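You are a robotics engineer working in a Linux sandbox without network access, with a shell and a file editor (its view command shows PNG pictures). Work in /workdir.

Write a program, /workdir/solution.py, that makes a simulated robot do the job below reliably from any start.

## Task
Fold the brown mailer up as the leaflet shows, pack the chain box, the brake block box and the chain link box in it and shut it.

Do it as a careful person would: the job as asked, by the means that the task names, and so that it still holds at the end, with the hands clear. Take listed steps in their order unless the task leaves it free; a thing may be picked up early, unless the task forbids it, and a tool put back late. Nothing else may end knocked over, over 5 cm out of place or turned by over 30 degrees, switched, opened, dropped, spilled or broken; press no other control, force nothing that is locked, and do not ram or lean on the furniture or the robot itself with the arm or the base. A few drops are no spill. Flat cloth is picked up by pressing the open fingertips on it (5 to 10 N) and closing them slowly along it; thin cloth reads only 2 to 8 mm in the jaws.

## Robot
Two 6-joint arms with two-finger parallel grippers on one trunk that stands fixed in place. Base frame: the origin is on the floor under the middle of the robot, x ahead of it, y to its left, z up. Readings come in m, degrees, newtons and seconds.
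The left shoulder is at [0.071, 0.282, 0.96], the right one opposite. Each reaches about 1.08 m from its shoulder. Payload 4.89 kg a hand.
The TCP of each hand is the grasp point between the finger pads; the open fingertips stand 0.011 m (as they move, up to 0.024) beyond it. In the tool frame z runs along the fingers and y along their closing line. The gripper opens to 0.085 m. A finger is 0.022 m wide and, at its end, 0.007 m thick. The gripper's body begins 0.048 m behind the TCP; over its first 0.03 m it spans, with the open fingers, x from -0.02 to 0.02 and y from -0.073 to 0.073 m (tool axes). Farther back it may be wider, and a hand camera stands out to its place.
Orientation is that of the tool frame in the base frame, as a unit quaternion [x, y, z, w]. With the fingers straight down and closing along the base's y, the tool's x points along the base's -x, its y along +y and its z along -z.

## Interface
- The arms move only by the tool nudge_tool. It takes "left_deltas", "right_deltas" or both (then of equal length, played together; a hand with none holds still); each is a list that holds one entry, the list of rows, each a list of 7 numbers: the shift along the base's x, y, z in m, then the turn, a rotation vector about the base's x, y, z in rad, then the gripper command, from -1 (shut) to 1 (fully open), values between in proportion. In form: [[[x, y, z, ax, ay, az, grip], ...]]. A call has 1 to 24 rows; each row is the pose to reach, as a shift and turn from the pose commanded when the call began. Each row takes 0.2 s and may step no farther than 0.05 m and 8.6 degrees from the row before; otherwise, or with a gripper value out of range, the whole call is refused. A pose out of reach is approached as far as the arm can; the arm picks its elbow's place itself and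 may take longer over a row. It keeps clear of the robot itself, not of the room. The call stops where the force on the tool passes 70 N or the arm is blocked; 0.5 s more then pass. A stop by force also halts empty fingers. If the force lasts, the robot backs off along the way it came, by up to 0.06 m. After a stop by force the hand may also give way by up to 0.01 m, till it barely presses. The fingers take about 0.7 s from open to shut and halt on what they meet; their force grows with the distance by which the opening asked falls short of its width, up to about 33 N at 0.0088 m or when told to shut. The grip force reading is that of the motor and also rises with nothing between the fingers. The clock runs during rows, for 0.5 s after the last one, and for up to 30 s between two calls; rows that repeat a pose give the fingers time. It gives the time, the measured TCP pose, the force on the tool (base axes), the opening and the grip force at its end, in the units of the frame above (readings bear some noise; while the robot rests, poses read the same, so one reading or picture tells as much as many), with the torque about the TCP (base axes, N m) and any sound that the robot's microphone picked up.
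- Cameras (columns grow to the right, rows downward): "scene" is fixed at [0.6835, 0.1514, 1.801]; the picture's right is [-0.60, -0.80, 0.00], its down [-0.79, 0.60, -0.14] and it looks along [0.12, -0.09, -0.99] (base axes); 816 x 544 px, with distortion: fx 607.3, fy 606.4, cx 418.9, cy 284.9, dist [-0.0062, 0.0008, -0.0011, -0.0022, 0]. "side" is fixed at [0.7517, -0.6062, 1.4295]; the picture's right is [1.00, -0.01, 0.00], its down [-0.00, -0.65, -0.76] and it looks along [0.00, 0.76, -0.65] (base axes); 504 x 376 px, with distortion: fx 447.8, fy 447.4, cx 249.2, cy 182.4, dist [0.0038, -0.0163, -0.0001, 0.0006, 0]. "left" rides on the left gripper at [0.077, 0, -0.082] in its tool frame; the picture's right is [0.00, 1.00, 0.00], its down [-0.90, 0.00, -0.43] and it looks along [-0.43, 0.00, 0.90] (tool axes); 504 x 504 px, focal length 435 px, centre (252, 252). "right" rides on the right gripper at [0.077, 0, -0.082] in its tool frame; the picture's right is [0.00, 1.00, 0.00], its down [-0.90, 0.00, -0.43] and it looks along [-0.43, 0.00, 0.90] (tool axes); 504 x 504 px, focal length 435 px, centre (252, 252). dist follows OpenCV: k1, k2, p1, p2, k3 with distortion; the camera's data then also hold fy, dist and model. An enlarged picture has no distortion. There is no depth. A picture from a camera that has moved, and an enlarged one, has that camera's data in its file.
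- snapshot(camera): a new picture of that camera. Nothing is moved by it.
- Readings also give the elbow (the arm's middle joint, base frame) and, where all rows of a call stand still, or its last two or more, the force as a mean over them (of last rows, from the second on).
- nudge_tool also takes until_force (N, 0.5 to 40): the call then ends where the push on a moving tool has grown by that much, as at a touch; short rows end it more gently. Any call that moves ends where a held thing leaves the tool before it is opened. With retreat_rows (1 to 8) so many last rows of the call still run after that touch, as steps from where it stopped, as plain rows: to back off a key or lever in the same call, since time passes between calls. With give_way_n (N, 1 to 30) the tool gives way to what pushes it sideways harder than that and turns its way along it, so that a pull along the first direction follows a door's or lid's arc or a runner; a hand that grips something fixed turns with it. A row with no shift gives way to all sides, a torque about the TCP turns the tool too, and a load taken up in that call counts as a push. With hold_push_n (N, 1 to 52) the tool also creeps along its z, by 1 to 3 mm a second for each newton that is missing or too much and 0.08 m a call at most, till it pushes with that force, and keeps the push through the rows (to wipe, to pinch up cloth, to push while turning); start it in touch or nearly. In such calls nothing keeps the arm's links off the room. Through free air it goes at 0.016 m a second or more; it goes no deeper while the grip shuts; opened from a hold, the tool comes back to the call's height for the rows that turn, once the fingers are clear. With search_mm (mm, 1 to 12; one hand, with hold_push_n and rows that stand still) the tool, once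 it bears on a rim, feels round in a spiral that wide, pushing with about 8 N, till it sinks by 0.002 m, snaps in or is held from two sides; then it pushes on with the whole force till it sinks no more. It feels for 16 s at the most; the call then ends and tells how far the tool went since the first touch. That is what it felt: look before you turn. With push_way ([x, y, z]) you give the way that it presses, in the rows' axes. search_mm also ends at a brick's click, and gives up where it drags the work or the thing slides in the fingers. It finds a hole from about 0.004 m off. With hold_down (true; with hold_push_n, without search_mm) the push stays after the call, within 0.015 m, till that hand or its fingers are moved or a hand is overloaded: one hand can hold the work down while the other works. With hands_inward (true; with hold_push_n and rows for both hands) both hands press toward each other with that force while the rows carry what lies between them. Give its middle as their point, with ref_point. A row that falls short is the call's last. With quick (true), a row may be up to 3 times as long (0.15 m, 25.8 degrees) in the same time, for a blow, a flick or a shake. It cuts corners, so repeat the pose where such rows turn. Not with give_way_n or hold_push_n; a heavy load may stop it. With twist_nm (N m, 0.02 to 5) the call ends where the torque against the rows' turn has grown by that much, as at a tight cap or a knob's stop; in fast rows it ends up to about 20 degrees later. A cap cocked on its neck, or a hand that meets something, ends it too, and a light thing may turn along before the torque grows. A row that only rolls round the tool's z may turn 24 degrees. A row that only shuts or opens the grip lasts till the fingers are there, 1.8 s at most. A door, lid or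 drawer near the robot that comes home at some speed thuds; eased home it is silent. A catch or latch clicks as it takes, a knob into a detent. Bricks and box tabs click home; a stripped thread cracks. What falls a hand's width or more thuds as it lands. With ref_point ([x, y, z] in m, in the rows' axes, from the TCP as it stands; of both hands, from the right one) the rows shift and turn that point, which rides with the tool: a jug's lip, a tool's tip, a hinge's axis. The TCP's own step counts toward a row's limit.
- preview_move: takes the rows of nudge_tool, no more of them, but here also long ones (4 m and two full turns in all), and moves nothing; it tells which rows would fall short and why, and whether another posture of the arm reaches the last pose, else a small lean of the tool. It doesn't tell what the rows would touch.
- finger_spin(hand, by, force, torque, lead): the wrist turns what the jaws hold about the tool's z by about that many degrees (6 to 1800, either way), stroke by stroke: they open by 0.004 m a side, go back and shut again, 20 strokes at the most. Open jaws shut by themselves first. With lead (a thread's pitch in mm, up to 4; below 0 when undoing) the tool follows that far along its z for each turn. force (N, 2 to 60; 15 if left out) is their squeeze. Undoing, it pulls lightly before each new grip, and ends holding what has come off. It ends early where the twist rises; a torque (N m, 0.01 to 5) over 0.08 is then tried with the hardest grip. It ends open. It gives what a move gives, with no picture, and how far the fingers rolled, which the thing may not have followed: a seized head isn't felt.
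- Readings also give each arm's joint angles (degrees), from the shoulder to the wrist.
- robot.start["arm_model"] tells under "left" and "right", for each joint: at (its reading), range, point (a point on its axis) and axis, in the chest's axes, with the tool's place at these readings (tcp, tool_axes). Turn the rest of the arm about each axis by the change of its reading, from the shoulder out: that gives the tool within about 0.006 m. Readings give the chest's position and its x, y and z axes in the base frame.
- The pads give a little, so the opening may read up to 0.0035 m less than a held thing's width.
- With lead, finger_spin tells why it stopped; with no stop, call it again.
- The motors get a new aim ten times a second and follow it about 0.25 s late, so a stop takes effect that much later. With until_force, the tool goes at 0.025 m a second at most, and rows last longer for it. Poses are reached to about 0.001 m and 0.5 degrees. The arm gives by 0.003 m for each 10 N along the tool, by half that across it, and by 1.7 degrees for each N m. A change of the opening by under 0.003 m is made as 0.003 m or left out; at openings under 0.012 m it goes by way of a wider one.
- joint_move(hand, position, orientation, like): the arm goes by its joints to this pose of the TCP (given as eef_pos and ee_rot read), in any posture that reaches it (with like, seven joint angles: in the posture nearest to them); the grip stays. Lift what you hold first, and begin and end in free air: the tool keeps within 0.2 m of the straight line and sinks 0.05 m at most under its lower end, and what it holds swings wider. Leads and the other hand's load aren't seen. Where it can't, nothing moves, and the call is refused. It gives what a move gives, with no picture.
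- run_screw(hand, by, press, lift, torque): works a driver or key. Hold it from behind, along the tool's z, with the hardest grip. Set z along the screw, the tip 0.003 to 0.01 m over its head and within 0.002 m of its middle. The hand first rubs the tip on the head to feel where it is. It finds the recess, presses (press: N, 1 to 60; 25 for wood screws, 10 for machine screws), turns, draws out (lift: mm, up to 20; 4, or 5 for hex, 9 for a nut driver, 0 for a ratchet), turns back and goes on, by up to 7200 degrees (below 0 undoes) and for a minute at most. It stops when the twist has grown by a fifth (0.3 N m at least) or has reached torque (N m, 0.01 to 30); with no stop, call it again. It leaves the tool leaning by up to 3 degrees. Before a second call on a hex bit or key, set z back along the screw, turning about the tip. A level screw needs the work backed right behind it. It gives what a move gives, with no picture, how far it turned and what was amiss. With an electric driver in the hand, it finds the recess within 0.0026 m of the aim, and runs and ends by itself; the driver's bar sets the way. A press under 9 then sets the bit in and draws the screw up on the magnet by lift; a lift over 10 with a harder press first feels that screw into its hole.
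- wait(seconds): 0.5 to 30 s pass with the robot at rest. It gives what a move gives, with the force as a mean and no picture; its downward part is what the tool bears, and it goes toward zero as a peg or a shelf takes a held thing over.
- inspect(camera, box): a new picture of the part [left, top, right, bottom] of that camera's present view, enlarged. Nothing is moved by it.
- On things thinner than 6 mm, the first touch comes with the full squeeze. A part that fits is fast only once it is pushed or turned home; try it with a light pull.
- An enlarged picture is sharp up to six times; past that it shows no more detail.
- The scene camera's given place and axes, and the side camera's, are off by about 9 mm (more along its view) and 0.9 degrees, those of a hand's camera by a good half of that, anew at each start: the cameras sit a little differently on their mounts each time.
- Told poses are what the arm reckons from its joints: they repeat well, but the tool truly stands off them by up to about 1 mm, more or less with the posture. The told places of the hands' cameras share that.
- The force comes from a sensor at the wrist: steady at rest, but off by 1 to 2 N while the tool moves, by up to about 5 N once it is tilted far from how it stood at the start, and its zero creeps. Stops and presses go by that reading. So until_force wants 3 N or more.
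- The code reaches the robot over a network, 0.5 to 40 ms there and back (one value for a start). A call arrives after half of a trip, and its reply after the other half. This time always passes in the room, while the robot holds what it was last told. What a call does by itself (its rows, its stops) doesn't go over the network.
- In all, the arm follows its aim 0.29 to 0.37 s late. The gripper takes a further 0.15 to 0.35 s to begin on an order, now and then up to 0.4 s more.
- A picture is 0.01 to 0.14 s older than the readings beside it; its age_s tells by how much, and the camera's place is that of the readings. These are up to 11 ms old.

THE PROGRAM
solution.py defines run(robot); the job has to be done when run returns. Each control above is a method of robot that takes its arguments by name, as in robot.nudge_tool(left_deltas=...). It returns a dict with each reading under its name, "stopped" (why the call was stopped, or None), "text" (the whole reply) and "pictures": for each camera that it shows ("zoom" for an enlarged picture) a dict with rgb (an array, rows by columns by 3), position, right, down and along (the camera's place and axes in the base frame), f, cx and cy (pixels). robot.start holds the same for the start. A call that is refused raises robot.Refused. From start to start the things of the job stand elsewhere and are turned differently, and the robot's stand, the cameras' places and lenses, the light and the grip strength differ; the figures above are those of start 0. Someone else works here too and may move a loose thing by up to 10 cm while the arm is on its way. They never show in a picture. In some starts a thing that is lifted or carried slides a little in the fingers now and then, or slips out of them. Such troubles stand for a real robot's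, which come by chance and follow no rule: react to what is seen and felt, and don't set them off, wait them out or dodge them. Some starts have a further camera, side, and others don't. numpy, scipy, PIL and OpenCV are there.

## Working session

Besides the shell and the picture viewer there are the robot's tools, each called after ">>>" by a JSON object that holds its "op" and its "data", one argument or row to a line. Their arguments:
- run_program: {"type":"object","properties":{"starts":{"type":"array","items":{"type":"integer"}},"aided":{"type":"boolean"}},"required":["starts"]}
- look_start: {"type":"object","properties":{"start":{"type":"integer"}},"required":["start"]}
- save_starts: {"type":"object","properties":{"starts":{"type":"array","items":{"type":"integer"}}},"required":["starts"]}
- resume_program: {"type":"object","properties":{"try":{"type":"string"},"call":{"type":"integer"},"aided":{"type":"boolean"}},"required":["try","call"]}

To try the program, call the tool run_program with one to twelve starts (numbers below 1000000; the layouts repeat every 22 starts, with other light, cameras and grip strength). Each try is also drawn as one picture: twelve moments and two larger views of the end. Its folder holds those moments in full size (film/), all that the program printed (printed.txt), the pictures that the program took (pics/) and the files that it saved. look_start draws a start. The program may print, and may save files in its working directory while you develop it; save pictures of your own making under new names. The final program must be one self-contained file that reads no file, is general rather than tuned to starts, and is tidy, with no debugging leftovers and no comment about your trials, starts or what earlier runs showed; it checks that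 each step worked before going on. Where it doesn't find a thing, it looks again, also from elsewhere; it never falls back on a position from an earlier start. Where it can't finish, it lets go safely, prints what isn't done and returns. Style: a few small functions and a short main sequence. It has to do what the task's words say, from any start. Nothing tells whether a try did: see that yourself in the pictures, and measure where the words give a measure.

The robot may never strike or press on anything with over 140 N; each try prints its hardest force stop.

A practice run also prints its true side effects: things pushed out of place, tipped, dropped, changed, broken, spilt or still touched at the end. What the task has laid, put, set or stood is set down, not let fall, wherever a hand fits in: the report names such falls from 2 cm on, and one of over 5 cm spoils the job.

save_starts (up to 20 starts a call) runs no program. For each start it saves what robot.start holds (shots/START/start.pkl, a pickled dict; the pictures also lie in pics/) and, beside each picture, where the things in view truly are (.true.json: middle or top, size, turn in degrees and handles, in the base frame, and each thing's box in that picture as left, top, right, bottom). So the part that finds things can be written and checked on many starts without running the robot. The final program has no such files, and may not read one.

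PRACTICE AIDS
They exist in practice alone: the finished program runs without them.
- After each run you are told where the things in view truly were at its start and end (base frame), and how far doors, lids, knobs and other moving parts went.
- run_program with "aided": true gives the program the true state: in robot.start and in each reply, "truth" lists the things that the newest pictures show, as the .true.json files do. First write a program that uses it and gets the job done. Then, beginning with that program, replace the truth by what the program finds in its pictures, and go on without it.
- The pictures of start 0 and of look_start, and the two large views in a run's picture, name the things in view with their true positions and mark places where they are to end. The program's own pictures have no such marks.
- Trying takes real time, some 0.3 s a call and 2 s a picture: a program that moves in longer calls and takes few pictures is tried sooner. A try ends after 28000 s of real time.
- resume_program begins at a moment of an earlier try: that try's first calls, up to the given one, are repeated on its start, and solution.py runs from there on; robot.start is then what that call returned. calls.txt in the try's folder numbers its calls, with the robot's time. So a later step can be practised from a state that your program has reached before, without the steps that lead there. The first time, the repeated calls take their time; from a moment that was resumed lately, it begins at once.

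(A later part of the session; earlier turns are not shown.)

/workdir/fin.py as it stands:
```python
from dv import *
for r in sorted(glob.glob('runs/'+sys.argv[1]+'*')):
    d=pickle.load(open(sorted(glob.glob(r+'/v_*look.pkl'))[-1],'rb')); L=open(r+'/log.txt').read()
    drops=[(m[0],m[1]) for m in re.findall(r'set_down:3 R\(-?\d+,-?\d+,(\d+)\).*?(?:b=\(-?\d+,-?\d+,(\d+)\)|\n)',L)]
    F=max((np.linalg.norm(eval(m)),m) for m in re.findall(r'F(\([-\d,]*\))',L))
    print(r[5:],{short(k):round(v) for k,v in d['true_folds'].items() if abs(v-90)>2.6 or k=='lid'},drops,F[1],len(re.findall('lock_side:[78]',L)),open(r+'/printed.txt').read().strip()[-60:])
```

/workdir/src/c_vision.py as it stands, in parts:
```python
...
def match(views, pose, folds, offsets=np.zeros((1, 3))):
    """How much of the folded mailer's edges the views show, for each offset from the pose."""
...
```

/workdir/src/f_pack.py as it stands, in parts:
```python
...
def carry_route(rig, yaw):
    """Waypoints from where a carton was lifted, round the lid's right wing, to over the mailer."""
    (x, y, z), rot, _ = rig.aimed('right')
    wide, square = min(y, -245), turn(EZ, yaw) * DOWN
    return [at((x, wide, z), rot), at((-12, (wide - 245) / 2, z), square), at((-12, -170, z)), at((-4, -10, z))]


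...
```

>>> {"op": "run_program", "data": {
  "starts": [50,51,52,53,54,57,59,60,62,63],
  "aided": true
}}

```text
start 50: the program ran to its end; ended at 672 s after 307 calls; force stops 0; side effects: none; picture: runs/070_start50/film.png
truly, at the start (base frame, m): brown mailer middle [0.755, 0.229, 0.741], turned -75.0 degrees; chain box middle [0.881, -0.161, 0.758], turned -93.0 degrees; brown mailer inside top [0.759, 0.23, 0.743], turned -75.0 degrees; brake block box middle [0.793, -0.157, 0.758], turned -98.0 degrees; chain link box middle [0.71, -0.14, 0.757], turned -91.0 degrees; brown mailer left front ear middle [0.636, 0.316, 0.741], turned to -0.0 degrees (shut 90.0, open 0.0); brown mailer front wall middle [0.666, 0.204, 0.741], turned to 0.0 degrees (shut 90.0, open 0.0); brown mailer right front ear middle [0.697, 0.093, 0.741], turned to -0.0 degrees (shut 90.0, open 0.0); brown mailer left outer wall middle [0.721, 0.354, 0.741], turned to -0.0 degrees (shut 90.0, open 0.0); brown mailer left wall top middle [0.711, 0.393, 0.741], turned to 0.0 degrees (shut 90.0, open 0.0); brown mailer left inner wall middle [0.7, 0.43, 0.741], turned to 0.0 degrees (shut 90.0, open 0.0); order board middle [0.794, -0.152, 0.744], turned -95.0 degrees; brown mailer right outer wall middle [0.789, 0.103, 0.741], turned to -0.0 degrees (shut 90.0, open 0.0); brown mailer left back ear middle [0.813, 0.364, 0.741], turned to 0.0 degrees (shut 90.0, open 0.0); brown mailer right wall top middle [0.799, 0.065, 0.741], turned to 0.0 degrees (shut 90.0, open 0.0); brown mailer back wall middle [0.845, 0.253, 0.741], turned to -0.0 degrees (shut 90.0, open 0.0)
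truly, at the end (base frame, m): brown mailer middle [0.67, 0.208, 0.741], turned -90.0 degrees; chain box middle [0.669, 0.2, 0.752], turned -93.0 degrees; brown mailer inside top [0.674, 0.208, 0.743], turned -90.0 degrees; brake block box middle [0.672, 0.197, 0.77], turned -179.0 degrees; chain link box middle [0.67, 0.198, 0.787], turned -180.0 degrees; brown mailer left wall top middle [0.67, 0.298, 0.814], turned to 91.6 degrees (shut 90.0, open 0.0); brown mailer left front ear middle [0.638, 0.298, 0.777], turned to 89.5 degrees (shut 90.0, open 0.0); brown mailer left outer wall middle [0.67, 0.301, 0.778], turned to 89.6 degrees (shut 90.0, open 0.0); brown mailer left lid wing middle [0.672, 0.288, 0.786], turned to 94.2 degrees (shut 90.0, open 0.0); brown mailer left inner wall middle [0.67, 0.294, 0.778], turned to 87.9 degrees (shut 90.0, open 0.0); brown mailer left back ear middle [0.701, 0.298, 0.776], turned to 89.5 degrees (shut 90.0, open 0.0)
truly, parts that move: brown mailer left front ear turns from 90 (shut) to 0 (open) degrees: -0 at the start, -6.2 to 165.1 on the way, 89.5 at the end; brown mailer front wall turns from 90 (shut) to 0 (open) degrees: 0 at the start, -4.5 to 138.1 on the way, 89.3 at the end; brown mailer right front ear turns from 90 (shut) to 0 (open) degrees: -0 at the start, -6.2 to 164.9 on the way, 89.5 at the end; brown mailer left outer wall turns from 90 (shut) to 0 (open) degrees: -0 at the start, -0 to 90.4 on the way, 89.6 at the end; brown mailer left wall top turns from 90 (shut) to 0 (open) degrees: 0 at the start, -0.2 to 95 on the way, 91.6 at the end; brown mailer left inner wall turns from 90 (shut) to 0 (open) degrees: 0 at the start, 0 to 150 on the way, 87.9 at the end; brown mailer right outer wall turns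 from 90 (shut) to 0 (open) degrees: -0 at the start, -0.1 to 90.4 on the way, 89.6 at the end; brown mailer left back ear turns from 90 (shut) to 0 (open) degrees: 0 at the start, 0 to 163.1 on the way, 89.5 at the end
The mailer is folded, packed and shut.

start 51: the program ran to its end; ended at 675 s after 304 calls; force stops 0; side effects: none; picture: runs/070_start51/film.png
truly, at the start (base frame, m): brown mailer middle [0.77, 0.287, 0.741], turned -78.0 degrees; chain box middle [0.845, -0.12, 0.758], turned -32.0 degrees; brown mailer inside top [0.774, 0.288, 0.743], turned -78.0 degrees; brake block box middle [0.801, -0.196, 0.758], turned -37.0 degrees; chain link box middle [0.746, -0.262, 0.757], turned -30.0 degrees; brown mailer left front ear middle [0.657, 0.381, 0.741], turned to -0.0 degrees (shut 90.0, open 0.0); brown mailer front wall middle [0.679, 0.268, 0.741], turned to 0.0 degrees (shut 90.0, open 0.0); order board middle [0.797, -0.193, 0.744], turned -34.0 degrees; brown mailer right front ear middle [0.704, 0.156, 0.741], turned to -0.0 degrees (shut 90.0, open 0.0); brown mailer left outer wall middle [0.744, 0.414, 0.741], turned to -0.0 degrees (shut 90.0, open 0.0); brown mailer left wall top middle [0.736, 0.453, 0.741], turned to 0.0 degrees (shut 90.0, open 0.0); brown mailer left inner wall middle [0.728, 0.492, 0.741], turned to 0.0 degrees (shut 90.0, open 0.0); brown mailer right outer wall middle [0.797, 0.16, 0.741], turned to -0.0 degrees (shut 90.0, open 0.0); brown mailer right wall top middle [0.805, 0.121, 0.741], turned to 0.0 degrees (shut 90.0, open 0.0); brown mailer left back ear middle [0.836, 0.418, 0.741], turned to 0.0 degrees (shut 90.0, open 0.0); brown mailer back wall middle [0.861,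 0.306, 0.741], turned to -0.0 degrees (shut 90.0, open 0.0)
truly, at the end (base frame, m): brown mailer middle [0.669, 0.204, 0.741], turned -90.0 degrees; chain box middle [0.669, 0.195, 0.752], turned 89.0 degrees; brown mailer inside top [0.673, 0.204, 0.743], turned -90.0 degrees; brake block box middle [0.671, 0.193, 0.77], turned 0.0 degrees; chain link box middle [0.671, 0.192, 0.787], turned 0.0 degrees; brown mailer left wall top middle [0.669, 0.295, 0.814], turned to 91.8 degrees (shut 90.0, open 0.0); brown mailer left front ear middle [0.637, 0.294, 0.777], turned to 89.5 degrees (shut 90.0, open 0.0); brown mailer left outer wall middle [0.669, 0.298, 0.778], turned to 89.6 degrees (shut 90.0, open 0.0); brown mailer left lid wing middle [0.67, 0.285, 0.786], turned to 93.7 degrees (shut 90.0, open 0.0); brown mailer left inner wall middle [0.669, 0.291, 0.778], turned to 87.6 degrees (shut 90.0, open 0.0); brown mailer left back ear middle [0.699, 0.295, 0.776], turned to 89.5 degrees (shut 90.0, open 0.0)
truly, parts that move: brown mailer left front ear turns from 90 (shut) to 0 (open) degrees: -0 at the start, -7.2 to 163.5 on the way, 89.5 at the end; brown mailer front wall turns from 90 (shut) to 0 (open) degrees: 0 at the start, -4.2 to 138.6 on the way, 89.3 at the end; brown mailer right front ear turns from 90 (shut) to 0 (open) degrees: -0 at the start, -7.2 to 166.1 on the way, 89.5 at the end; brown mailer left outer wall turns from 90 (shut) to 0 (open) degrees: -0 at the start, -0 to 90.4 on the way, 89.6 at the end; brown mailer left wall top turns from 90 (shut) to 0 (open) degrees: 0 at the start, -0.2 to 94.7 on the way, 91.8 at the end; brown mailer left inner wall turns from 90 (shut) to 0 (open) degrees: 0 at the start, 0 to 150.4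 on the way, 87.6 at the end; brown mailer right outer wall turns from 90 (shut) to 0 (open) degrees: -0 at the start, -0 to 90.4 on the way, 89.6 at the end; brown mailer right wall top turns from 90 (shut) to 0 (open) degrees: 0 at the start, -0.1 to 93.9 on the way, 90.2 at the end
The mailer is folded, packed and shut.

start 52: the program ran to its end; ended at 706 s after 319 calls; force stops 0; side effects: none; picture: runs/070_start52/film.png
truly, at the start (base frame, m): brown mailer middle [0.77, 0.237, 0.741], turned -28.0 degrees; chain box middle [0.816, -0.18, 0.758], turned 114.0 degrees; brown mailer inside top [0.772, 0.24, 0.743], turned -28.0 degrees; brake block box middle [0.895, -0.143, 0.758], turned 109.0 degrees; chain link box middle [0.978, -0.119, 0.757], turned 116.0 degrees; brown mailer left outer wall middle [0.656, 0.298, 0.741], turned to -0.0 degrees (shut 90.0, open 0.0); brown mailer left wall top middle [0.621, 0.317, 0.741], turned to -0.0 degrees (shut 90.0, open 0.0); brown mailer left back ear middle [0.712, 0.372, 0.741], turned to 0.0 degrees (shut 90.0, open 0.0); brown mailer left inner wall middle [0.586, 0.336, 0.741], turned to -0.0 degrees (shut 90.0, open 0.0); brown mailer left front ear middle [0.626, 0.21, 0.741], turned to -0.0 degrees (shut 90.0, open 0.0); brown mailer left lid wing middle [0.761, 0.45, 0.741], turned to 0.0 degrees (shut 90.0, open 0.0); brown mailer back wall middle [0.814, 0.319, 0.741], turned to -0.0 degrees (shut 90.0, open 0.0); brown mailer front wall middle [0.727, 0.155, 0.741], turned to 0.0 degrees (shut 90.0, open 0.0); brown mailer lid middle [0.858, 0.399, 0.741], turned to -0.0 degrees (shut 90.0, open 0.0); order board middle [0.897, -0.147, 0.744], turned 112.0 degrees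; brown mailer right back ear middle [0.915, 0.263, 0.741], turned to 0.0 degrees (shut 90.0, open 0.0)
truly, at the end (base frame, m): brown mailer middle [0.671, 0.207, 0.741], turned -88.0 degrees; chain box middle [0.672, 0.199, 0.752], turned -86.0 degrees; brown mailer inside top [0.675, 0.207, 0.743], turned -88.0 degrees; brake block box middle [0.671, 0.196, 0.77], turned 2.0 degrees; chain link box middle [0.674, 0.197, 0.787], turned -178.0 degrees; brown mailer left wall top middle [0.668, 0.297, 0.814], turned to 91.4 degrees (shut 90.0, open 0.0); brown mailer left front ear middle [0.636, 0.295, 0.777], turned to 89.5 degrees (shut 90.0, open 0.0); brown mailer left outer wall middle [0.668, 0.3, 0.778], turned to 89.6 degrees (shut 90.0, open 0.0); brown mailer left lid wing middle [0.67, 0.286, 0.786], turned to 94.9 degrees (shut 90.0, open 0.0); brown mailer left inner wall middle [0.668, 0.293, 0.778], turned to 88.0 degrees (shut 90.0, open 0.0); brown mailer left back ear middle [0.699, 0.298, 0.776], turned to 89.5 degrees (shut 90.0, open 0.0)
truly, parts that move: brown mailer left outer wall turns from 90 (shut) to 0 (open) degrees: -0 at the start, -0 to 90.4 on the way, 89.6 at the end; brown mailer left wall top turns from 90 (shut) to 0 (open) degrees: -0 at the start, -0.2 to 94.5 on the way, 91.4 at the end; brown mailer left back ear turns from 90 (shut) to 0 (open) degrees: 0 at the start, 0 to 162.2 on the way, 89.5 at the end; brown mailer left inner wall turns from 90 (shut) to 0 (open) degrees: -0 at the start, -0 to 149.7 on the way, 88 at the end; brown mailer left front ear turns from 90 (shut) to 0 (open) degrees: -0 at the start, -6 to 164.2 on the way, 89.5 at the end; brown mailer left lid wing turns from 90 (shut) to 0 (open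) degrees: 0 at the start, -0.2 to 172 on the way, 94.9 at the end; brown mailer back wall turns from 90 (shut) to 0 (open) degrees: -0 at the start, -0.8 to 130.4 on the way, 91 at the end; brown mailer front wall turns from 90 (shut) to 0 (open) degrees: 0 at the start, -4.1 to 138 on the way, 89.3 at the end
The mailer is folded, packed and shut.

start 53: the program ran to its end; ended at 696 s after 309 calls; force stops 0; side effects: none; picture: runs/070_start53/film.png
truly, at the start (base frame, m): brown mailer middle [0.757, 0.157, 0.741], turned -87.0 degrees; chain box middle [0.927, -0.193, 0.758], turned -69.0 degrees; brown mailer inside top [0.761, 0.157, 0.743], turned -87.0 degrees; brake block box middle [0.846, -0.227, 0.758], turned -74.0 degrees; chain link box middle [0.763, -0.247, 0.757], turned -67.0 degrees; brown mailer front wall middle [0.664, 0.152, 0.741], turned to 0.0 degrees (shut 90.0, open 0.0); brown mailer right front ear middle [0.671, 0.037, 0.741], turned to -0.0 degrees (shut 90.0, open 0.0); brown mailer left front ear middle [0.66, 0.267, 0.741], turned to -0.0 degrees (shut 90.0, open 0.0); brown mailer right outer wall middle [0.764, 0.027, 0.741], turned to -0.0 degrees (shut 90.0, open 0.0); brown mailer left outer wall middle [0.75, 0.286, 0.741], turned to -0.0 degrees (shut 90.0, open 0.0); brown mailer right wall top middle [0.766, -0.013, 0.741], turned to 0.0 degrees (shut 90.0, open 0.0); brown mailer left wall top middle [0.748, 0.326, 0.741], turned to 0.0 degrees (shut 90.0, open 0.0); order board middle [0.844, -0.222, 0.744], turned -71.0 degrees; brown mailer right inner wall middle [0.768, -0.052, 0.741], turned to 0.0 degrees (shut 90.0, open 0.0); brown mailer left inner wall middle [0.746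, 0.365, 0.741], turned to 0.0 degrees (shut 90.0, open 0.0); brown mailer back wall middle [0.85, 0.161, 0.741], turned to -0.0 degrees (shut 90.0, open 0.0)
truly, at the end (base frame, m): brown mailer middle [0.672, 0.202, 0.741], turned -89.0 degrees; chain box middle [0.673, 0.191, 0.752], turned 89.0 degrees; brown mailer inside top [0.676, 0.202, 0.743], turned -89.0 degrees; brake block box middle [0.675, 0.19, 0.77], turned -179.0 degrees; chain link box middle [0.675, 0.19, 0.787], turned 1.0 degrees; brown mailer left wall top middle [0.67, 0.292, 0.814], turned to 91.8 degrees (shut 90.0, open 0.0); brown mailer left front ear middle [0.639, 0.291, 0.777], turned to 89.5 degrees (shut 90.0, open 0.0); brown mailer left outer wall middle [0.67, 0.295, 0.778], turned to 89.6 degrees (shut 90.0, open 0.0); brown mailer left lid wing middle [0.672, 0.281, 0.786], turned to 95.3 degrees (shut 90.0, open 0.0); brown mailer left inner wall middle [0.67, 0.288, 0.778], turned to 87.6 degrees (shut 90.0, open 0.0); brown mailer left back ear middle [0.701, 0.292, 0.776], turned to 89.5 degrees (shut 90.0, open 0.0)
truly, parts that move: brown mailer front wall turns from 90 (shut) to 0 (open) degrees: 0 at the start, -3.8 to 138.4 on the way, 89.3 at the end; brown mailer right front ear turns from 90 (shut) to 0 (open) degrees: -0 at the start, -6.8 to 162.8 on the way, 89.5 at the end; brown mailer left front ear turns from 90 (shut) to 0 (open) degrees: -0 at the start, -6.8 to 164.8 on the way, 89.5 at the end; brown mailer right outer wall turns from 90 (shut) to 0 (open) degrees: -0 at the start, -0 to 90.4 on the way, 89.6 at the end; brown mailer left outer wall turns from 90 (shut) to 0 (open) degrees: -0 at the start, -0 to 90.4 on the way, 89.6 at the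 end; brown mailer right wall top turns from 90 (shut) to 0 (open) degrees: 0 at the start, -0.2 to 94.4 on the way, 89.8 at the end; brown mailer left wall top turns from 90 (shut) to 0 (open) degrees: 0 at the start, -0.3 to 94.4 on the way, 91.8 at the end; brown mailer right inner wall turns from 90 (shut) to 0 (open) degrees: 0 at the start, 0 to 148.8 on the way, 89.6 at the end
The mailer is folded, packed and shut.

start 54: the program ran to its end; ended at 742 s after 330 calls; force stops 0; side effects: none; picture: runs/070_start54/film.png
truly, at the start (base frame, m): brown mailer middle [0.775, 0.222, 0.741], turned -73.0 degrees; chain box middle [0.692, -0.272, 0.758], turned 163.0 degrees; brown mailer inside top [0.778, 0.224, 0.743], turned -73.0 degrees; brake block box middle [0.717, -0.187, 0.758], turned 158.0 degrees; chain link box middle [0.753, -0.11, 0.757], turned 165.0 degrees; brown mailer left front ear middle [0.653, 0.305, 0.741], turned to -0.0 degrees (shut 90.0, open 0.0); brown mailer left outer wall middle [0.736, 0.346, 0.741], turned to -0.0 degrees (shut 90.0, open 0.0); brown mailer left wall top middle [0.724, 0.385, 0.741], turned to 0.0 degrees (shut 90.0, open 0.0); order board middle [0.721, -0.189, 0.744], turned 161.0 degrees; brown mailer left inner wall middle [0.712, 0.422, 0.741], turned to 0.0 degrees (shut 90.0, open 0.0); brown mailer front wall middle [0.686, 0.195, 0.741], turned to 0.0 degrees (shut 90.0, open 0.0); brown mailer left back ear middle [0.828, 0.36, 0.741], turned to 0.0 degrees (shut 90.0, open 0.0); brown mailer back wall middle [0.864, 0.25, 0.741], turned to -0.0 degrees (shut 90.0, open 0.0); brown mailer right front ear middle [0.722, 0.085, 0.741], turned to -0.0 degrees (shut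 90.0, open 0.0); brown mailer left lid wing middle [0.917, 0.382, 0.741], turned to 0.0 degrees (shut 90.0, open 0.0); brown mailer right outer wall middle [0.814, 0.098, 0.741], turned to -0.0 degrees (shut 90.0, open 0.0)
truly, at the end (base frame, m): brown mailer middle [0.664, 0.215, 0.741], turned -89.0 degrees; chain box middle [0.663, 0.209, 0.752], turned -89.0 degrees; brown mailer inside top [0.668, 0.215, 0.743], turned -89.0 degrees; brown mailer left wall top middle [0.663, 0.305, 0.814], turned to 91.9 degrees (shut 90.0, open 0.0); brown mailer left front ear middle [0.631, 0.305, 0.777], turned to 89.5 degrees (shut 90.0, open 0.0); brown mailer left outer wall middle [0.663, 0.309, 0.778], turned to 89.6 degrees (shut 90.0, open 0.0); brown mailer left lid wing middle [0.664, 0.295, 0.786], turned to 95.1 degrees (shut 90.0, open 0.0); brown mailer left inner wall middle [0.663, 0.301, 0.778], turned to 87.6 degrees (shut 90.0, open 0.0); brown mailer left back ear middle [0.693, 0.306, 0.776], turned to 89.5 degrees (shut 90.0, open 0.0)
truly, parts that move: brown mailer left front ear turns from 90 (shut) to 0 (open) degrees: -0 at the start, -4.8 to 165.2 on the way, 89.5 at the end; brown mailer left outer wall turns from 90 (shut) to 0 (open) degrees: -0 at the start, -0 to 90.4 on the way, 89.6 at the end; brown mailer left wall top turns from 90 (shut) to 0 (open) degrees: 0 at the start, -0.2 to 95 on the way, 91.9 at the end; brown mailer left inner wall turns from 90 (shut) to 0 (open) degrees: 0 at the start, 0 to 149.4 on the way, 87.6 at the end; brown mailer front wall turns from 90 (shut) to 0 (open) degrees: 0 at the start, -3.8 to 137.2 on the way, 89.3 at the end; brown mailer left back ear turns from 90 (shut) to 0 (open) degrees: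 0 at the start, 0 to 161.8 on the way, 89.5 at the end; brown mailer back wall turns from 90 (shut) to 0 (open) degrees: -0 at the start, -0.7 to 130.9 on the way, 91 at the end; brown mailer right front ear turns from 90 (shut) to 0 (open) degrees: -0 at the start, -4.8 to 167 on the way, 89.5 at the end
Looking again: the brake block box is not under the hand.
The mailer is folded, packed and shut.

start 57: the program ran to its end; ended at 684 s after 303 calls; force stops 0; side effects: none; picture: runs/070_start57/film.png
truly, at the start (base frame, m): brown mailer middle [0.76, 0.342, 0.741], turned -99.0 degrees; chain box middle [0.695, -0.043, 0.758], turned 75.0 degrees; brown mailer inside top [0.764, 0.342, 0.743], turned -99.0 degrees; brake block box middle [0.78, -0.064, 0.758], turned 70.0 degrees; chain link box middle [0.859, -0.097, 0.757], turned 77.0 degrees; brown mailer front wall middle [0.669, 0.357, 0.741], turned to 0.0 degrees (shut 90.0, open 0.0); brown mailer left front ear middle [0.688, 0.471, 0.741], turned to -0.0 degrees (shut 90.0, open 0.0); brown mailer left outer wall middle [0.781, 0.471, 0.741], turned to -0.0 degrees (shut 90.0, open 0.0); brown mailer left wall top middle [0.788, 0.51, 0.741], turned to 0.0 degrees (shut 90.0, open 0.0); brown mailer right front ear middle [0.651, 0.244, 0.741], turned to -0.0 degrees (shut 90.0, open 0.0); brown mailer back wall middle [0.852, 0.327, 0.741], turned to -0.0 degrees (shut 90.0, open 0.0); brown mailer right outer wall middle [0.739, 0.214, 0.741], turned to -0.0 degrees (shut 90.0, open 0.0); brown mailer left back ear middle [0.869, 0.441, 0.741], turned to 0.0 degrees (shut 90.0, open 0.0); brown mailer left inner wall middle [0.794, 0.549, 0.741], turned to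 0.0 degrees (shut 90.0, open 0.0); brown mailer right wall top middle [0.733, 0.175, 0.741], turned to 0.0 degrees (shut 90.0, open 0.0); order board middle [0.779, -0.069, 0.744], turned 73.0 degrees
truly, at the end (base frame, m): brown mailer middle [0.671, 0.207, 0.741], turned -89.0 degrees; chain box middle [0.671, 0.201, 0.752], turned 91.0 degrees; brown mailer inside top [0.675, 0.208, 0.743], turned -89.0 degrees; brake block box middle [0.677, 0.198, 0.77], turned 2.0 degrees; chain link box middle [0.676, 0.199, 0.787], turned 1.0 degrees; brown mailer left wall top middle [0.669, 0.298, 0.814], turned to 92.2 degrees (shut 90.0, open 0.0); brown mailer left front ear middle [0.638, 0.297, 0.777], turned to 89.5 degrees (shut 90.0, open 0.0); brown mailer left outer wall middle [0.669, 0.301, 0.778], turned to 89.6 degrees (shut 90.0, open 0.0); brown mailer left lid wing middle [0.67, 0.287, 0.788], turned to 94.9 degrees (shut 90.0, open 0.0); brown mailer left inner wall middle [0.669, 0.294, 0.778], turned to 87.2 degrees (shut 90.0, open 0.0); brown mailer left back ear middle [0.7, 0.298, 0.776], turned to 89.5 degrees (shut 90.0, open 0.0)
truly, parts that move: brown mailer front wall turns from 90 (shut) to 0 (open) degrees: 0 at the start, -4.1 to 137.9 on the way, 89.3 at the end; brown mailer left front ear turns from 90 (shut) to 0 (open) degrees: -0 at the start, -5.8 to 163.4 on the way, 89.5 at the end; brown mailer left outer wall turns from 90 (shut) to 0 (open) degrees: -0 at the start, -0 to 90.4 on the way, 89.6 at the end; brown mailer left wall top turns from 90 (shut) to 0 (open) degrees: 0 at the start, -0.2 to 94.9 on the way, 92.2 at the end; brown mailer right front ear turns from 90 (shut) to 0 (open) degrees: -0 at the start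, -5.8 to 163.6 on the way, 89.5 at the end; brown mailer back wall turns from 90 (shut) to 0 (open) degrees: -0 at the start, -1 to 130.1 on the way, 91 at the end; brown mailer right outer wall turns from 90 (shut) to 0 (open) degrees: -0 at the start, -0 to 90.4 on the way, 89.6 at the end; brown mailer left back ear turns from 90 (shut) to 0 (open) degrees: 0 at the start, 0 to 163.5 on the way, 89.5 at the end
The mailer is folded, packed and shut.

start 59: the program ran to its end; ended at 676 s after 306 calls; force stops 0; side effects: none; picture: runs/070_start59/film.png
truly, at the start (base frame, m): brown mailer middle [0.757, 0.11, 0.741], turned -81.0 degrees; chain box middle [0.899, -0.236, 0.758], turned -76.0 degrees; brown mailer inside top [0.761, 0.111, 0.743], turned -81.0 degrees; brake block box middle [0.814, -0.259, 0.758], turned -81.0 degrees; chain link box middle [0.729, -0.267, 0.757], turned -74.0 degrees; brown mailer left front ear middle [0.65, 0.211, 0.741], turned to -0.0 degrees (shut 90.0, open 0.0); brown mailer front wall middle [0.666, 0.097, 0.741], turned to 0.0 degrees (shut 90.0, open 0.0); brown mailer left outer wall middle [0.738, 0.239, 0.741], turned to -0.0 degrees (shut 90.0, open 0.0); brown mailer left wall top middle [0.732, 0.278, 0.741], turned to 0.0 degrees (shut 90.0, open 0.0); brown mailer left inner wall middle [0.726, 0.317, 0.741], turned to 0.0 degrees (shut 90.0, open 0.0); brown mailer right front ear middle [0.684, -0.017, 0.741], turned to -0.0 degrees (shut 90.0, open 0.0); brown mailer left back ear middle [0.831, 0.238, 0.741], turned to 0.0 degrees (shut 90.0, open 0.0); brown mailer back wall middle [0.85, 0.124, 0.741], turned to -0.0 degrees (shut 90.0, open 0.0); brown mailer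 right outer wall middle [0.777, -0.018, 0.741], turned to -0.0 degrees (shut 90.0, open 0.0); order board middle [0.813, -0.254, 0.744], turned -78.0 degrees; brown mailer right wall top middle [0.783, -0.058, 0.741], turned to 0.0 degrees (shut 90.0, open 0.0)
truly, at the end (base frame, m): brown mailer middle [0.668, 0.208, 0.741], turned -87.0 degrees; chain box middle [0.668, 0.202, 0.752], turned -84.0 degrees; brown mailer inside top [0.672, 0.208, 0.743], turned -87.0 degrees; brake block box middle [0.673, 0.197, 0.77], turned -178.0 degrees; chain link box middle [0.673, 0.199, 0.787], turned -178.0 degrees; brown mailer left wall top middle [0.664, 0.298, 0.814], turned to 92.2 degrees (shut 90.0, open 0.0); brown mailer left front ear middle [0.632, 0.296, 0.777], turned to 89.5 degrees (shut 90.0, open 0.0); brown mailer left outer wall middle [0.663, 0.301, 0.778], turned to 89.6 degrees (shut 90.0, open 0.0); brown mailer left lid wing middle [0.665, 0.287, 0.787], turned to 94.7 degrees (shut 90.0, open 0.0); brown mailer left inner wall middle [0.664, 0.294, 0.778], turned to 87.2 degrees (shut 90.0, open 0.0); brown mailer left back ear middle [0.694, 0.299, 0.776], turned to 89.5 degrees (shut 90.0, open 0.0)
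truly, parts that move: brown mailer left front ear turns from 90 (shut) to 0 (open) degrees: -0 at the start, -4.4 to 162.7 on the way, 89.5 at the end; brown mailer front wall turns from 90 (shut) to 0 (open) degrees: 0 at the start, -4.7 to 137 on the way, 89.3 at the end; brown mailer left outer wall turns from 90 (shut) to 0 (open) degrees: -0 at the start, -0.1 to 90.4 on the way, 89.6 at the end; brown mailer left wall top turns from 90 (shut) to 0 (open) degrees: 0 at the start, -0.2 to 94.9 on the way, 92.2 at the end; brown mailer left inner wall turns from 90 (shut) to 0 (open) degrees: 0 at the start, 0 to 148.9 on the way, 87.2 at the end; brown mailer right front ear turns from 90 (shut) to 0 (open) degrees: -0 at the start, -4.4 to 163.7 on the way, 89.5 at the end; brown mailer left back ear turns from 90 (shut) to 0 (open) degrees: 0 at the start, 0 to 161.7 on the way, 89.5 at the end; brown mailer back wall turns from 90 (shut) to 0 (open) degrees: -0 at the start, -1.8 to 130.5 on the way, 91 at the end
The mailer is folded, packed and shut.

start 60: the program ran to its end; ended at 661 s after 309 calls; force stops 0; side effects: none; picture: runs/070_start60/film.png
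truly, at the start (base frame, m): brown mailer middle [0.792, 0.215, 0.741], turned -79.0 degrees; chain box middle [0.753, -0.108, 0.758], turned 14.0 degrees; brown mailer inside top [0.796, 0.216, 0.743], turned -79.0 degrees; brake block box middle [0.776, -0.193, 0.758], turned 9.0 degrees; chain link box middle [0.784, -0.278, 0.757], turned 16.0 degrees; brown mailer front wall middle [0.7, 0.198, 0.741], turned to 0.0 degrees (shut 90.0, open 0.0); brown mailer left front ear middle [0.68, 0.311, 0.741], turned to -0.0 degrees (shut 90.0, open 0.0); brown mailer left outer wall middle [0.768, 0.343, 0.741], turned to -0.0 degrees (shut 90.0, open 0.0); brown mailer right front ear middle [0.723, 0.085, 0.741], turned to -0.0 degrees (shut 90.0, open 0.0); order board middle [0.771, -0.194, 0.744], turned 12.0 degrees; brown mailer left wall top middle [0.76, 0.382, 0.741], turned to 0.0 degrees (shut 90.0, open 0.0); brown mailer left inner wall middle [0.753, 0.42, 0.741], turned to 0.0 degrees (shut 90.0, open 0.0); brown mailer right outer wall middle [0.816, 0.087, 0.741], turned to -0.0 degrees (shut 90.0, open 0.0); brown mailer back wall middle [0.883, 0.232, 0.741], turned to -0.0 degrees (shut 90.0, open 0.0); brown mailer left back ear middle [0.86, 0.345, 0.741], turned to 0.0 degrees (shut 90.0, open 0.0); brown mailer right wall top middle [0.823, 0.048, 0.741], turned to 0.0 degrees (shut 90.0, open 0.0)
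truly, at the end (base frame, m): brown mailer middle [0.723, 0.148, 0.741], turned -89.0 degrees; chain box middle [0.722, 0.14, 0.752], turned 89.0 degrees; brown mailer inside top [0.727, 0.148, 0.743], turned -89.0 degrees; brake block box middle [0.728, 0.137, 0.77], turned 0.0 degrees; chain link box middle [0.726, 0.138, 0.787], turned 1.0 degrees
truly, parts that move: brown mailer front wall turns from 90 (shut) to 0 (open) degrees: 0 at the start, -4.2 to 137.6 on the way, 89.3 at the end; brown mailer left front ear turns from 90 (shut) to 0 (open) degrees: -0 at the start, -5.4 to 164.3 on the way, 89.5 at the end; brown mailer left outer wall turns from 90 (shut) to 0 (open) degrees: -0 at the start, -0 to 90.4 on the way, 89.6 at the end; brown mailer right front ear turns from 90 (shut) to 0 (open) degrees: -0 at the start, -5.4 to 164.4 on the way, 89.5 at the end; brown mailer left wall top turns from 90 (shut) to 0 (open) degrees: 0 at the start, -0.2 to 94.5 on the way, 91.9 at the end; brown mailer left inner wall turns from 90 (shut) to 0 (open) degrees: 0 at the start, 0 to 149.7 on the way, 87.5 at the end; brown mailer right outer wall turns from 90 (shut) to 0 (open) degrees: -0 at the start, -0 to 90.4 on the way, 89.6 at the end; brown mailer back wall turns from 90 (shut) to 0 (open) degrees: -0 at the start, -1 to 130 on the way, 91 at the end
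Looking again: the chain box is not in sight.
Looking again: the chain box is not in sight.
The mailer is folded, packed and shut.

start 62: the program ran to its end; ended at 700 s after 315 calls; force stops 0; side effects: none; picture: runs/070_start62/film.png
truly, at the start (base frame, m): brown mailer middle [0.738, 0.224, 0.741], turned -100.0 degrees; chain box middle [0.912, -0.013, 0.758], turned 4.0 degrees; brown mailer inside top [0.742, 0.224, 0.743], turned -100.0 degrees; brake block box middle [0.921, -0.101, 0.758], turned -1.0 degrees; chain link box middle [0.916, -0.186, 0.757], turned 6.0 degrees; brown mailer left front ear middle [0.668, 0.354, 0.741], turned to -0.0 degrees (shut 90.0, open 0.0); brown mailer front wall middle [0.647, 0.24, 0.741], turned to 0.0 degrees (shut 90.0, open 0.0); brown mailer left outer wall middle [0.761, 0.352, 0.741], turned to -0.0 degrees (shut 90.0, open 0.0); brown mailer left wall top middle [0.768, 0.392, 0.741], turned to 0.0 degrees (shut 90.0, open 0.0); brown mailer left inner wall middle [0.775, 0.43, 0.741], turned to 0.0 degrees (shut 90.0, open 0.0); brown mailer right inner wall middle [0.702, 0.018, 0.741], turned to 0.0 degrees (shut 90.0, open 0.0); brown mailer right front ear middle [0.628, 0.127, 0.741], turned to -0.0 degrees (shut 90.0, open 0.0); brown mailer right wall top middle [0.709, 0.057, 0.741], turned to 0.0 degrees (shut 90.0, open 0.0); brown mailer left back ear middle [0.849, 0.322, 0.741], turned to 0.0 degrees (shut 90.0, open 0.0); brown mailer back wall middle [0.83, 0.208, 0.741], turned to -0.0 degrees (shut 90.0, open 0.0); brown mailer right outer wall middle [0.716, 0.096, 0.741], turned to -0.0 degrees (shut 90.0, open 0.0)
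truly, at the end (base frame, m): brown mailer middle [0.668, 0.207, 0.741], turned -85.0 degrees; chain box middle [0.669, 0.201, 0.752], turned 95.0 degrees; brown mailer inside top [0.672, 0.207, 0.743], turned -85.0 degrees; brake block box middle [0.675, 0.196, 0.77], turned 4.0 degrees; chain link box middle [0.674, 0.198, 0.787], turned 4.0 degrees; brown mailer left wall top middle [0.661, 0.297, 0.814], turned to 91.8 degrees (shut 90.0, open 0.0); brown mailer left front ear middle [0.629, 0.294, 0.777], turned to 89.5 degrees (shut 90.0, open 0.0); brown mailer left outer wall middle [0.661, 0.3, 0.778], turned to 89.6 degrees (shut 90.0, open 0.0); brown mailer left lid wing middle [0.663, 0.287, 0.787], turned to 93.6 degrees (shut 90.0, open 0.0); brown mailer left inner wall middle [0.661, 0.293, 0.778], turned to 87.6 degrees (shut 90.0, open 0.0); brown mailer left back ear middle [0.691, 0.299, 0.776], turned to 89.5 degrees (shut 90.0, open 0.0)
truly, parts that move: brown mailer left front ear turns from 90 (shut) to 0 (open) degrees: -0 at the start, -5.6 to 163.2 on the way, 89.5 at the end; brown mailer front wall turns from 90 (shut) to 0 (open) degrees: 0 at the start, -4.1 to 137.8 on the way, 89.3 at the end; brown mailer left outer wall turns from 90 (shut) to 0 (open) degrees: -0 at the start, -0 to 90.4 on the way, 89.6 at the end; brown mailer left wall top turns from 90 (shut) to 0 (open) degrees: 0 at the start, -0.1 to 94.6 on the way, 91.8 at the end; brown mailer left inner wall turns from 90 (shut) to 0 (open) degrees: 0 at the start, 0 to 148.9 on the way, 87.6 at the end; brown mailer right inner wall turns from 90 (shut) to 0 (open) degrees: 0 at the start, 0 to 148.9 on the way, 89.7 at the end; brown mailer right front ear turns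 from 90 (shut) to 0 (open) degrees: -0 at the start, -5.6 to 164.5 on the way, 89.5 at the end; brown mailer right wall top turns from 90 (shut) to 0 (open) degrees: 0 at the start, -0.1 to 94 on the way, 89.7 at the end
Looking again: the carton is not in the fingers.
The mailer is folded, packed and shut.

start 63: the program ran to its end; ended at 583 s after 279 calls; force stops 0; side effects: none; picture: runs/070_start63/film.png
truly, at the start (base frame, m): brown mailer middle [0.722, 0.28, 0.741], turned -75.0 degrees; chain box middle [0.785, -0.078, 0.758], turned 100.0 degrees; brown mailer inside top [0.726, 0.281, 0.743], turned -75.0 degrees; brake block box middle [0.871, -0.062, 0.758], turned 95.0 degrees; chain link box middle [0.957, -0.059, 0.757], turned 102.0 degrees; brown mailer left wall top middle [0.678, 0.444, 0.741], turned to 0.0 degrees (shut 90.0, open 0.0); brown mailer left outer wall middle [0.688, 0.405, 0.741], turned to -0.0 degrees (shut 90.0, open 0.0); brown mailer left front ear middle [0.604, 0.367, 0.741], turned to -0.0 degrees (shut 90.0, open 0.0); brown mailer left inner wall middle [0.668, 0.482, 0.741], turned to 0.0 degrees (shut 90.0, open 0.0); brown mailer left back ear middle [0.781, 0.414, 0.741], turned to 0.0 degrees (shut 90.0, open 0.0); brown mailer front wall middle [0.632, 0.256, 0.741], turned to 0.0 degrees (shut 90.0, open 0.0); brown mailer back wall middle [0.812, 0.304, 0.741], turned to -0.0 degrees (shut 90.0, open 0.0); brown mailer left lid wing middle [0.872, 0.432, 0.741], turned to 0.0 degrees (shut 90.0, open 0.0); brown mailer right front ear middle [0.663, 0.145, 0.741], turned to -0.0 degrees (shut 90.0, open 0.0); brown mailer lid middle [0.9, 0.327, 0.741], turned to -0.0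 degrees (shut 90.0, open 0.0); brown mailer right outer wall middle [0.755, 0.154, 0.741], turned to -0.0 degrees (shut 90.0, open 0.0)
truly, at the end (base frame, m): brown mailer middle [0.669, 0.204, 0.741], turned -89.0 degrees; chain box middle [0.655, 0.011, 0.749], turned 90.0 degrees; brown mailer inside top [0.673, 0.205, 0.743], turned -89.0 degrees; brake block box middle [0.871, -0.062, 0.758], turned 95.0 degrees; chain link box middle [0.957, -0.059, 0.757], turned 102.0 degrees; brown mailer left wall top middle [0.668, 0.295, 0.814], turned to 92.1 degrees (shut 90.0, open 0.0); brown mailer left lid wing middle [0.735, 0.314, 0.868], turned to 5.4 degrees (shut 90.0, open 0.0); brown mailer left front ear middle [0.637, 0.294, 0.777], turned to 89.5 degrees (shut 90.0, open 0.0); brown mailer left outer wall middle [0.668, 0.298, 0.778], turned to 89.6 degrees (shut 90.0, open 0.0); brown mailer left inner wall middle [0.668, 0.291, 0.778], turned to 87.3 degrees (shut 90.0, open 0.0); brown mailer left back ear middle [0.699, 0.295, 0.776], turned to 89.5 degrees (shut 90.0, open 0.0)
truly, parts that move: brown mailer left wall top turns from 90 (shut) to 0 (open) degrees: 0 at the start, -0.1 to 94.6 on the way, 92.1 at the end; brown mailer left outer wall turns from 90 (shut) to 0 (open) degrees: -0 at the start, -0 to 90.4 on the way, 89.6 at the end; brown mailer left front ear turns from 90 (shut) to 0 (open) degrees: -0 at the start, -6.3 to 164.3 on the way, 89.5 at the end; brown mailer left inner wall turns from 90 (shut) to 0 (open) degrees: 0 at the start, 0 to 150 on the way, 87.3 at the end; brown mailer left back ear turns from 90 (shut) to 0 (open) degrees: 0 at the start, 0 to 164.2 on the way, 89.5 at the end; brown mailer front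 wall turns from 90 (shut) to 0 (open) degrees: 0 at the start, -4.5 to 138.2 on the way, 89.8 at the end; brown mailer back wall turns from 90 (shut) to 0 (open) degrees: -0 at the start, -1.6 to 130.2 on the way, 90.4 at the end; brown mailer left lid wing turns from 90 (shut) to 0 (open) degrees: 0 at the start, -0.1 to 5.9 on the way, 5.4 at the end
Looking again: the carton is not in the fingers.
Looking again: the fingers do not get round the chain box.
Looking again: the chain box is not in sight.
Looking again: the fingers do not get round the chain box.
Looking again: the fingers do not get round the chain box.
Looking again: the chain box is not in sight.
Looking again: the fingers do not get round the chain box.
Looking again: the fingers do not get round the chain box.
Stopped: the chain box is not packed. Not done: packing the three boxes, shutting the lid.
```

```bash
cd /workdir
python3 fin.py 070 | cut -c1-170; ./G 070_start63 208 250 | cut -c1-150
```

```text
070_start50 {'lw': 94, 'l': 91, 'rw': 95} [('28', '27'), ('23', '30'), ('41', '47')] (-5,-6,51) 0 The mailer is folded, packed and shut.
070_start51 {'lw': 94, 'l': 90, 'rw': 94} [('28', '27'), ('23', '30'), ('40', '47')] (-13,2,51) 0 The mailer is folded, packed and shut.
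070_start52 {'lw': 95, 'l': 90, 'rw': 95} [('29', '29'), ('23', '30'), ('41', '48')] (-5,-6,52) 0 The mailer is folded, packed and shut.
070_start53 {'lw': 95, 'l': 90, 'rw': 94} [('27', '28'), ('26', '30'), ('44', '48')] (-12,3,48) 0 The mailer is folded, packed and shut.
070_start54 {'lw': 95, 'l': 90, 'rw': 94} [('28', '28'), ('22', '30'), ('40', '47')] (-7,-6,50) 0 s not under the hand.
The mailer is folded, packed and shut.
070_start57 {'liw': 87, 'lw': 95, 'l': 89, 'rw': 95} [('27', '28'), ('22', '31'), ('40', '47')] (-13,2,50) 0 The mailer is folded, packed and shut.
070_start59 {'liw': 87, 'lw': 95, 'l': 89, 'rw': 95} [('28', '29'), ('22', '30'), ('40', '48')] (-7,-6,50) 0 The mailer is folded, packed and shut.
070_start60 {'lw': 96, 'l': 90, 'rw': 95} [('29', '30'), ('23', '30'), ('40', '47')] (-14,4,50) 0  box is not in sight.
The mailer is folded, packed and shut.
070_start62 {'lw': 94, 'l': 89, 'rw': 95} [('21', '19'), ('23', '30'), ('40', '48')] (-8,-8,49) 0 s not in the fingers.
The mailer is folded, packed and shut.
070_start63 {'lwt': 94, 'liw': 87, 'lw': 5, 'l': -15, 'tf': -2, 'rw': -1} [] (-9,1,51) 0 packed. Not done: packing the three boxes, shutting the lid.
  fit 0.43
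209 park:2 R(-213,-638,300) M=1,1,0
  cb@9 1.35 [-1.5 -0.5  0. ]
211 close_in:4 R(117,-282,108) o72.4 M=1,1,1
  cb@9 1.38 [ 0.6 -2.6  0. ]
  cb@27 0.80 [-0.9 -5.6  2.5]
213 close_in:4 R(119,-285,43) o72.4
  cb@9 1.38 [ 1.2 -3.7  0. ]
  cb@27 0.84 [  1.2 -21.7  -2.5]
215 close_in:6 R(119,-286,39) o72.4
216 pick_carton:8 R(119,-286,9) o72.4 >> touch11
217 pick_carton:11 R(120,-286,18) o51.6 cb=(119,-282,19)
218 pick_carton:13 R(120,-285,111) F(0,1,-4) o51.6 cb=(119,-282,111)t1 lwt=93
219 pack:8 R(-11,-149,110) o48.4 cb=(-12,-194,9) >> heard: thud | stopped in row 11 (right hand): the held thing left the tool
220 leave_mailer:3 R(-31,-170,109) o48.4
221 park:2 R(-212,-638,299) M=1,1,0
  cb@9 1.25 [ 2.5  3.5 -2. ]
223 close_in:4 R(-10,-191,109) o72.8
  cb@9 1.21 [ 0.3 -4.4  0. ]
  cb@27 0.89 [-16.2 -19.4   0. ]
225 close_in:4 R(-12,-198,43) o72.8
  cb@9 1.06 [-17.1 -10.7   0. ]
  cb@27 0.71 [ 8.4 -9.2  0. ]
227 close_in:6 R(-29,-205,39) o72.8
228 pick_carton:8 R(-29,-205,17) o72.8 >> touch8
229 leave_mailer:3 R(-49,-205,110) o72.8
230 search_carton:6 R(49,-355,378)
  cb@9 0.48 [ 485.5 -242.5  -86. ]
232 leave_mailer:3 R(30,-354,378)
233 park:2 R(-212,-638,300)
  cb@9 1.25 [ 2.5  3.5 -2. ]
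235 close_in:4 R(-9,-191,109) o72.4
  cb@9 1.21 [ 1.2 -4.4  0. ]
  cb@27 0.87 [-16.8  -4.4   0. ]
237 close_in:4 R(-10,-199,43) o72.4
  cb@9 1.04 [-16.8 -11.    0. ]
  cb@27 0.70 [ 7.2 -9.5  0. ]
239 close_in:6 R(-28,-206,39) o72.4
240 pick_carton:8 R(-29,-206,18) o72.4 >> touch8
241 leave_mailer:3 R(-49,-206,110) o72.4
242 park:2 R(-212,-637,300) M=1,0,0
  cb@9 1.25 [ 2.5  3.5 -2. ]
244 close_in:4 R(-10,-190,109) o72.4 M=1,1,0
  cb@9 1.22 [ 0.6 -5.5  0. ]
  cb@27 0.88 [-15.9 -19.    0. ]
246 close_in:4 R(-12,-199,43) o72.4 M=1,0,0
  cb@9 1.04 [-16.4 -11.7   0. ]
  cb@27 0.73 [  7.6 -10.2   0. ]
248 close_in:6 R(-28,-206,39) o72.4
249 pick_carton:8 R(-28,-206,18) o72.4 >> touch8
250 leave_mailer:3 R(-48,-206,110) o72.4
```

```bash
cd /workdir && ./G 070_start62 208 275 | grep -v '@27\|close_in' | cut -c1-130 | head -48; echo; ./G 070_start60 207 220 | cut -c1-130; echo;  ./G 070_start54 224 262 | cut -c1-130
```

```text
208 park:2 R(-259,-623,300) M=1,0,0
  cb@9 1.41 [0.5 3.5 0. ]
  cb@9 1.47 [-3.4 -0.5  1. ]
  cb@9 1.45 [-3.6 -0.3  1. ]
215 pick_carton:8 R(223,-233,12) o72.4 >> touch10
216 pick_carton:11 R(223,-233,20) o51.9 cb=(228,-234,18)
217 pick_carton:13 R(212,-238,111) F(0,0,-4) o51.9 cb=(216,-238,109)t1
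218 pack:8 R(-3,-10,111) F(0,0,-3) o51.9 cb=(-3,-6,109)t7
219 set_down:3 R(1,-10,21) F(-1,1,-4) o51.7 cb=(1,-6,19)t3 bw=87 >> touch24
220 set_down:6 R(1,-10,20) F(0,0,3) o57.3 cb=(1,-6,12) bw=85 fw=86
221 set_down:7 R(-5,-10,109) o58.4 bw=89 fw=88 l=-15 rwt=91
  cb@3 1.44 [-1.7 -3.2 -0.5]
223 leave_mailer:3 R(-25,-170,109) o58.4
224 park:2 R(-257,-621,298)
  bbb@9 1.27 [-2.5  7.5 -3. ]
  bbb@9 1.36 [-3.9  2.1  1. ]
  bbb@9 1.36 [-4.3  0.6  1. ]
231 pick_carton:8 R(227,-320,9) o68.5 >> touch11
232 pick_carton:11 R(227,-320,11) o48.0 bbb=(232,-321,19)
233 pick_carton:13 R(224,-322,110) o48.0 bbb=(229,-323,117)t1
234 pack:8 R(-3,-11,110) o48.0 bbb=(2,-11,118)t1
235 set_down:3 R(0,-12,23) F(-1,0,3) o48.0 bbb=(6,-12,30)t1
236 set_down:6 R(1,-11,22) o54.5 bbb=(6,-12,30)
237 set_down:7 R(-4,-10,109) o54.5
  bbb@21 0.97 [-4.6  1.   2. ]
239 leave_mailer:3 R(-25,-169,109) o54.5
240 park:2 R(-257,-621,298)
  clb@9 1.13 [0. 6. 2.]
  clb@9 1.34 [-3.3  0.1  1.5]
  clb@9 1.28 [-3.4  0.6  1.5]
247 pick_carton:8 R(219,-405,9) o61.6 bbb=(5,-12,30) >> touch12
248 pick_carton:11 R(218,-406,10) o41.6 bbb=(6,-12,30) clb=(222,-405,18)
249 pick_carton:13 R(218,-405,110) o41.6 clb=(221,-405,117)t1
250 pack:8 R(115,-370,109) o38.4 bbb=(5,-12,30) clb=(175,-390,17) >> heard: thud | stopped in row 6 (right hand): the held thing l
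251 leave_mailer:3 R(95,-370,110) o38.4
252 park:2 R(-257,-622,300) bbb=(6,-12,30)
  clb@9 1.12 [0. 5. 2.]
  clb@9 1.31 [-3.4  0.9  1.5]
  clb@9 1.27 [-4.1  0.9  1.5]
259 pick_carton:8 R(170,-389,9) o62.0 >> touch11
260 pick_carton:11 R(170,-389,11) o41.6 clb=(174,-389,18)
261 pick_carton:13 R(170,-389,110) o41.6 clb=(175,-389,118)t1
262 pack:8 R(-4,-10,110) o41.6 clb=(0,-9,117)t1
263 set_down:3 R(0,-10,40) o41.6 clb=(4,-10,48)t1
264 set_down:6 R(0,-10,40) o48.0 clb=(5,-10,48)
265 set_down:7 R(-4,-10,110) o48.0
  clb@39 1.00 [-2.8 -0.9 -0.5]
267 leave_mailer:3 R(-23,-170,110) o48.0

  fit 0.38 lwt-4
208 park:2 R(-283,-573,299) M=1,1,0
  cb@9 0.53 [-2.5 -0.5 -2. ]
210 leave_mailer:3 R(-303,-573,299)
211 park:2 R(-283,-573,300)
  cb@9 0.52 [-2.5 -0.5 -2. ]
213 leave_mailer:3 R(-302,-573,300)
214 search_carton:6 R(-14,-296,378)
  cb@9 0.91 [ 0.5 -0.5 -2. ]
216 close_in:4 R(25,-256,109) o72.5
  cb@9 1.34 [-1.6 -0.4 -1.5]
  cb@27 0.80 [-16.6  -0.4   1. ]
218 close_in:4 R(23,-256,43) o72.5
  cb@9 1.42 [-3.5 -0.2 -1.5]
  cb@27 0.82 [-26.   -1.7  -1.5]
220 close_in:6 R(21,-256,39) o72.5

  fit 0.39 lwt-4
227 park:2 R(-227,-638,299) M=1,0,0 fw=89
  cb@9 1.42 [-4.5  4.5 -3. ]
229 close_in:4 R(13,-479,108) o72.0
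  cb@9 1.46 [-0.2  1.6 -0.5]
  cb@27 0.89 [-15.2   7.6  -0.5]
231 close_in:4 R(18,-482,42) o72.0
  cb@9 1.45 [-2.1  2.7 -0.5]
  cb@27 0.85 [-23.1   5.7  -0.5]
233 close_in:6 R(16,-481,38) o72.0
234 pick_carton:8 R(16,-481,9) o72.0 >> touch11
235 pick_carton:11 R(16,-481,19) o51.5 cb=(20,-483,18)
236 pick_carton:13 R(17,-482,111) F(1,1,-3) o51.5 cb=(21,-483,111)
237 pack:8 R(-10,-117,112) o51.5 cb=(-10,-112,111) M=1,1,0
238 pack:8 R(-4,-10,111) F(0,0,-2) o51.5 cb=(-4,-6,111)
239 set_down:3 R(0,-10,28) F(2,0,-2) o51.5 cb=(-1,-6,28) M=1,0,-1 >> touch22
240 set_down:6 R(-1,-11,30) F(1,1,4) o57.2 cb=(-1,-5,12)
241 set_down:7 R(-4,-10,111) o57.7
  cb@3 1.44 [-2.3 -0.7 -1. ]
243 leave_mailer:3 R(-25,-170,110) o57.7
244 park:2 R(-226,-638,300)
  bbb@9 1.15 [-8.5  3.5 -2. ]
246 close_in:4 R(37,-396,109) o68.4 M=1,0,0
  bbb@9 1.41 [-1.9  2.1 -0.5]
  bbb@27 0.91 [-12.4   8.1  -3. ]
248 close_in:4 R(43,-398,43) o68.4 bbb=(36,-464,18) M=1,1,0
  bbb@9 0.59 [-2.6  3.1 -1.5]
  bbb@27 0.44 [-11.6  15.1  -1.5]
250 leave_mailer:3 R(23,-398,110) o68.4
251 park:2 R(-226,-638,300) M=1,0,0
  bbb@9 1.20 [-6.5  2.5 -3. ]
253 close_in:4 R(30,-462,108) o68.4 M=1,1,0
  bbb@9 1.40 [-1.4  1.7 -1.5]
  bbb@27 0.92 [-5.9  1.7 -1.5]
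255 close_in:4 R(34,-463,43) o68.4
  bbb@9 1.34 [-2.6  2.3 -1.5]
  bbb@27 0.80 [-23.6  -6.7  -1.5]
257 close_in:6 R(34,-462,39) o68.4
258 pick_carton:8 R(34,-463,9) o68.9 >> touch11
259 pick_carton:11 R(33,-463,11) o48.4 bbb=(36,-464,19)
260 pick_carton:13 R(33,-462,111) o48.4 bbb=(36,-463,118)t1
261 pack:8 R(-5,-10,110) o48.4 bbb=(-2,-9,118)
262 set_down:3 R(-1,-10,22) o48.4 bbb=(2,-9,30)
```

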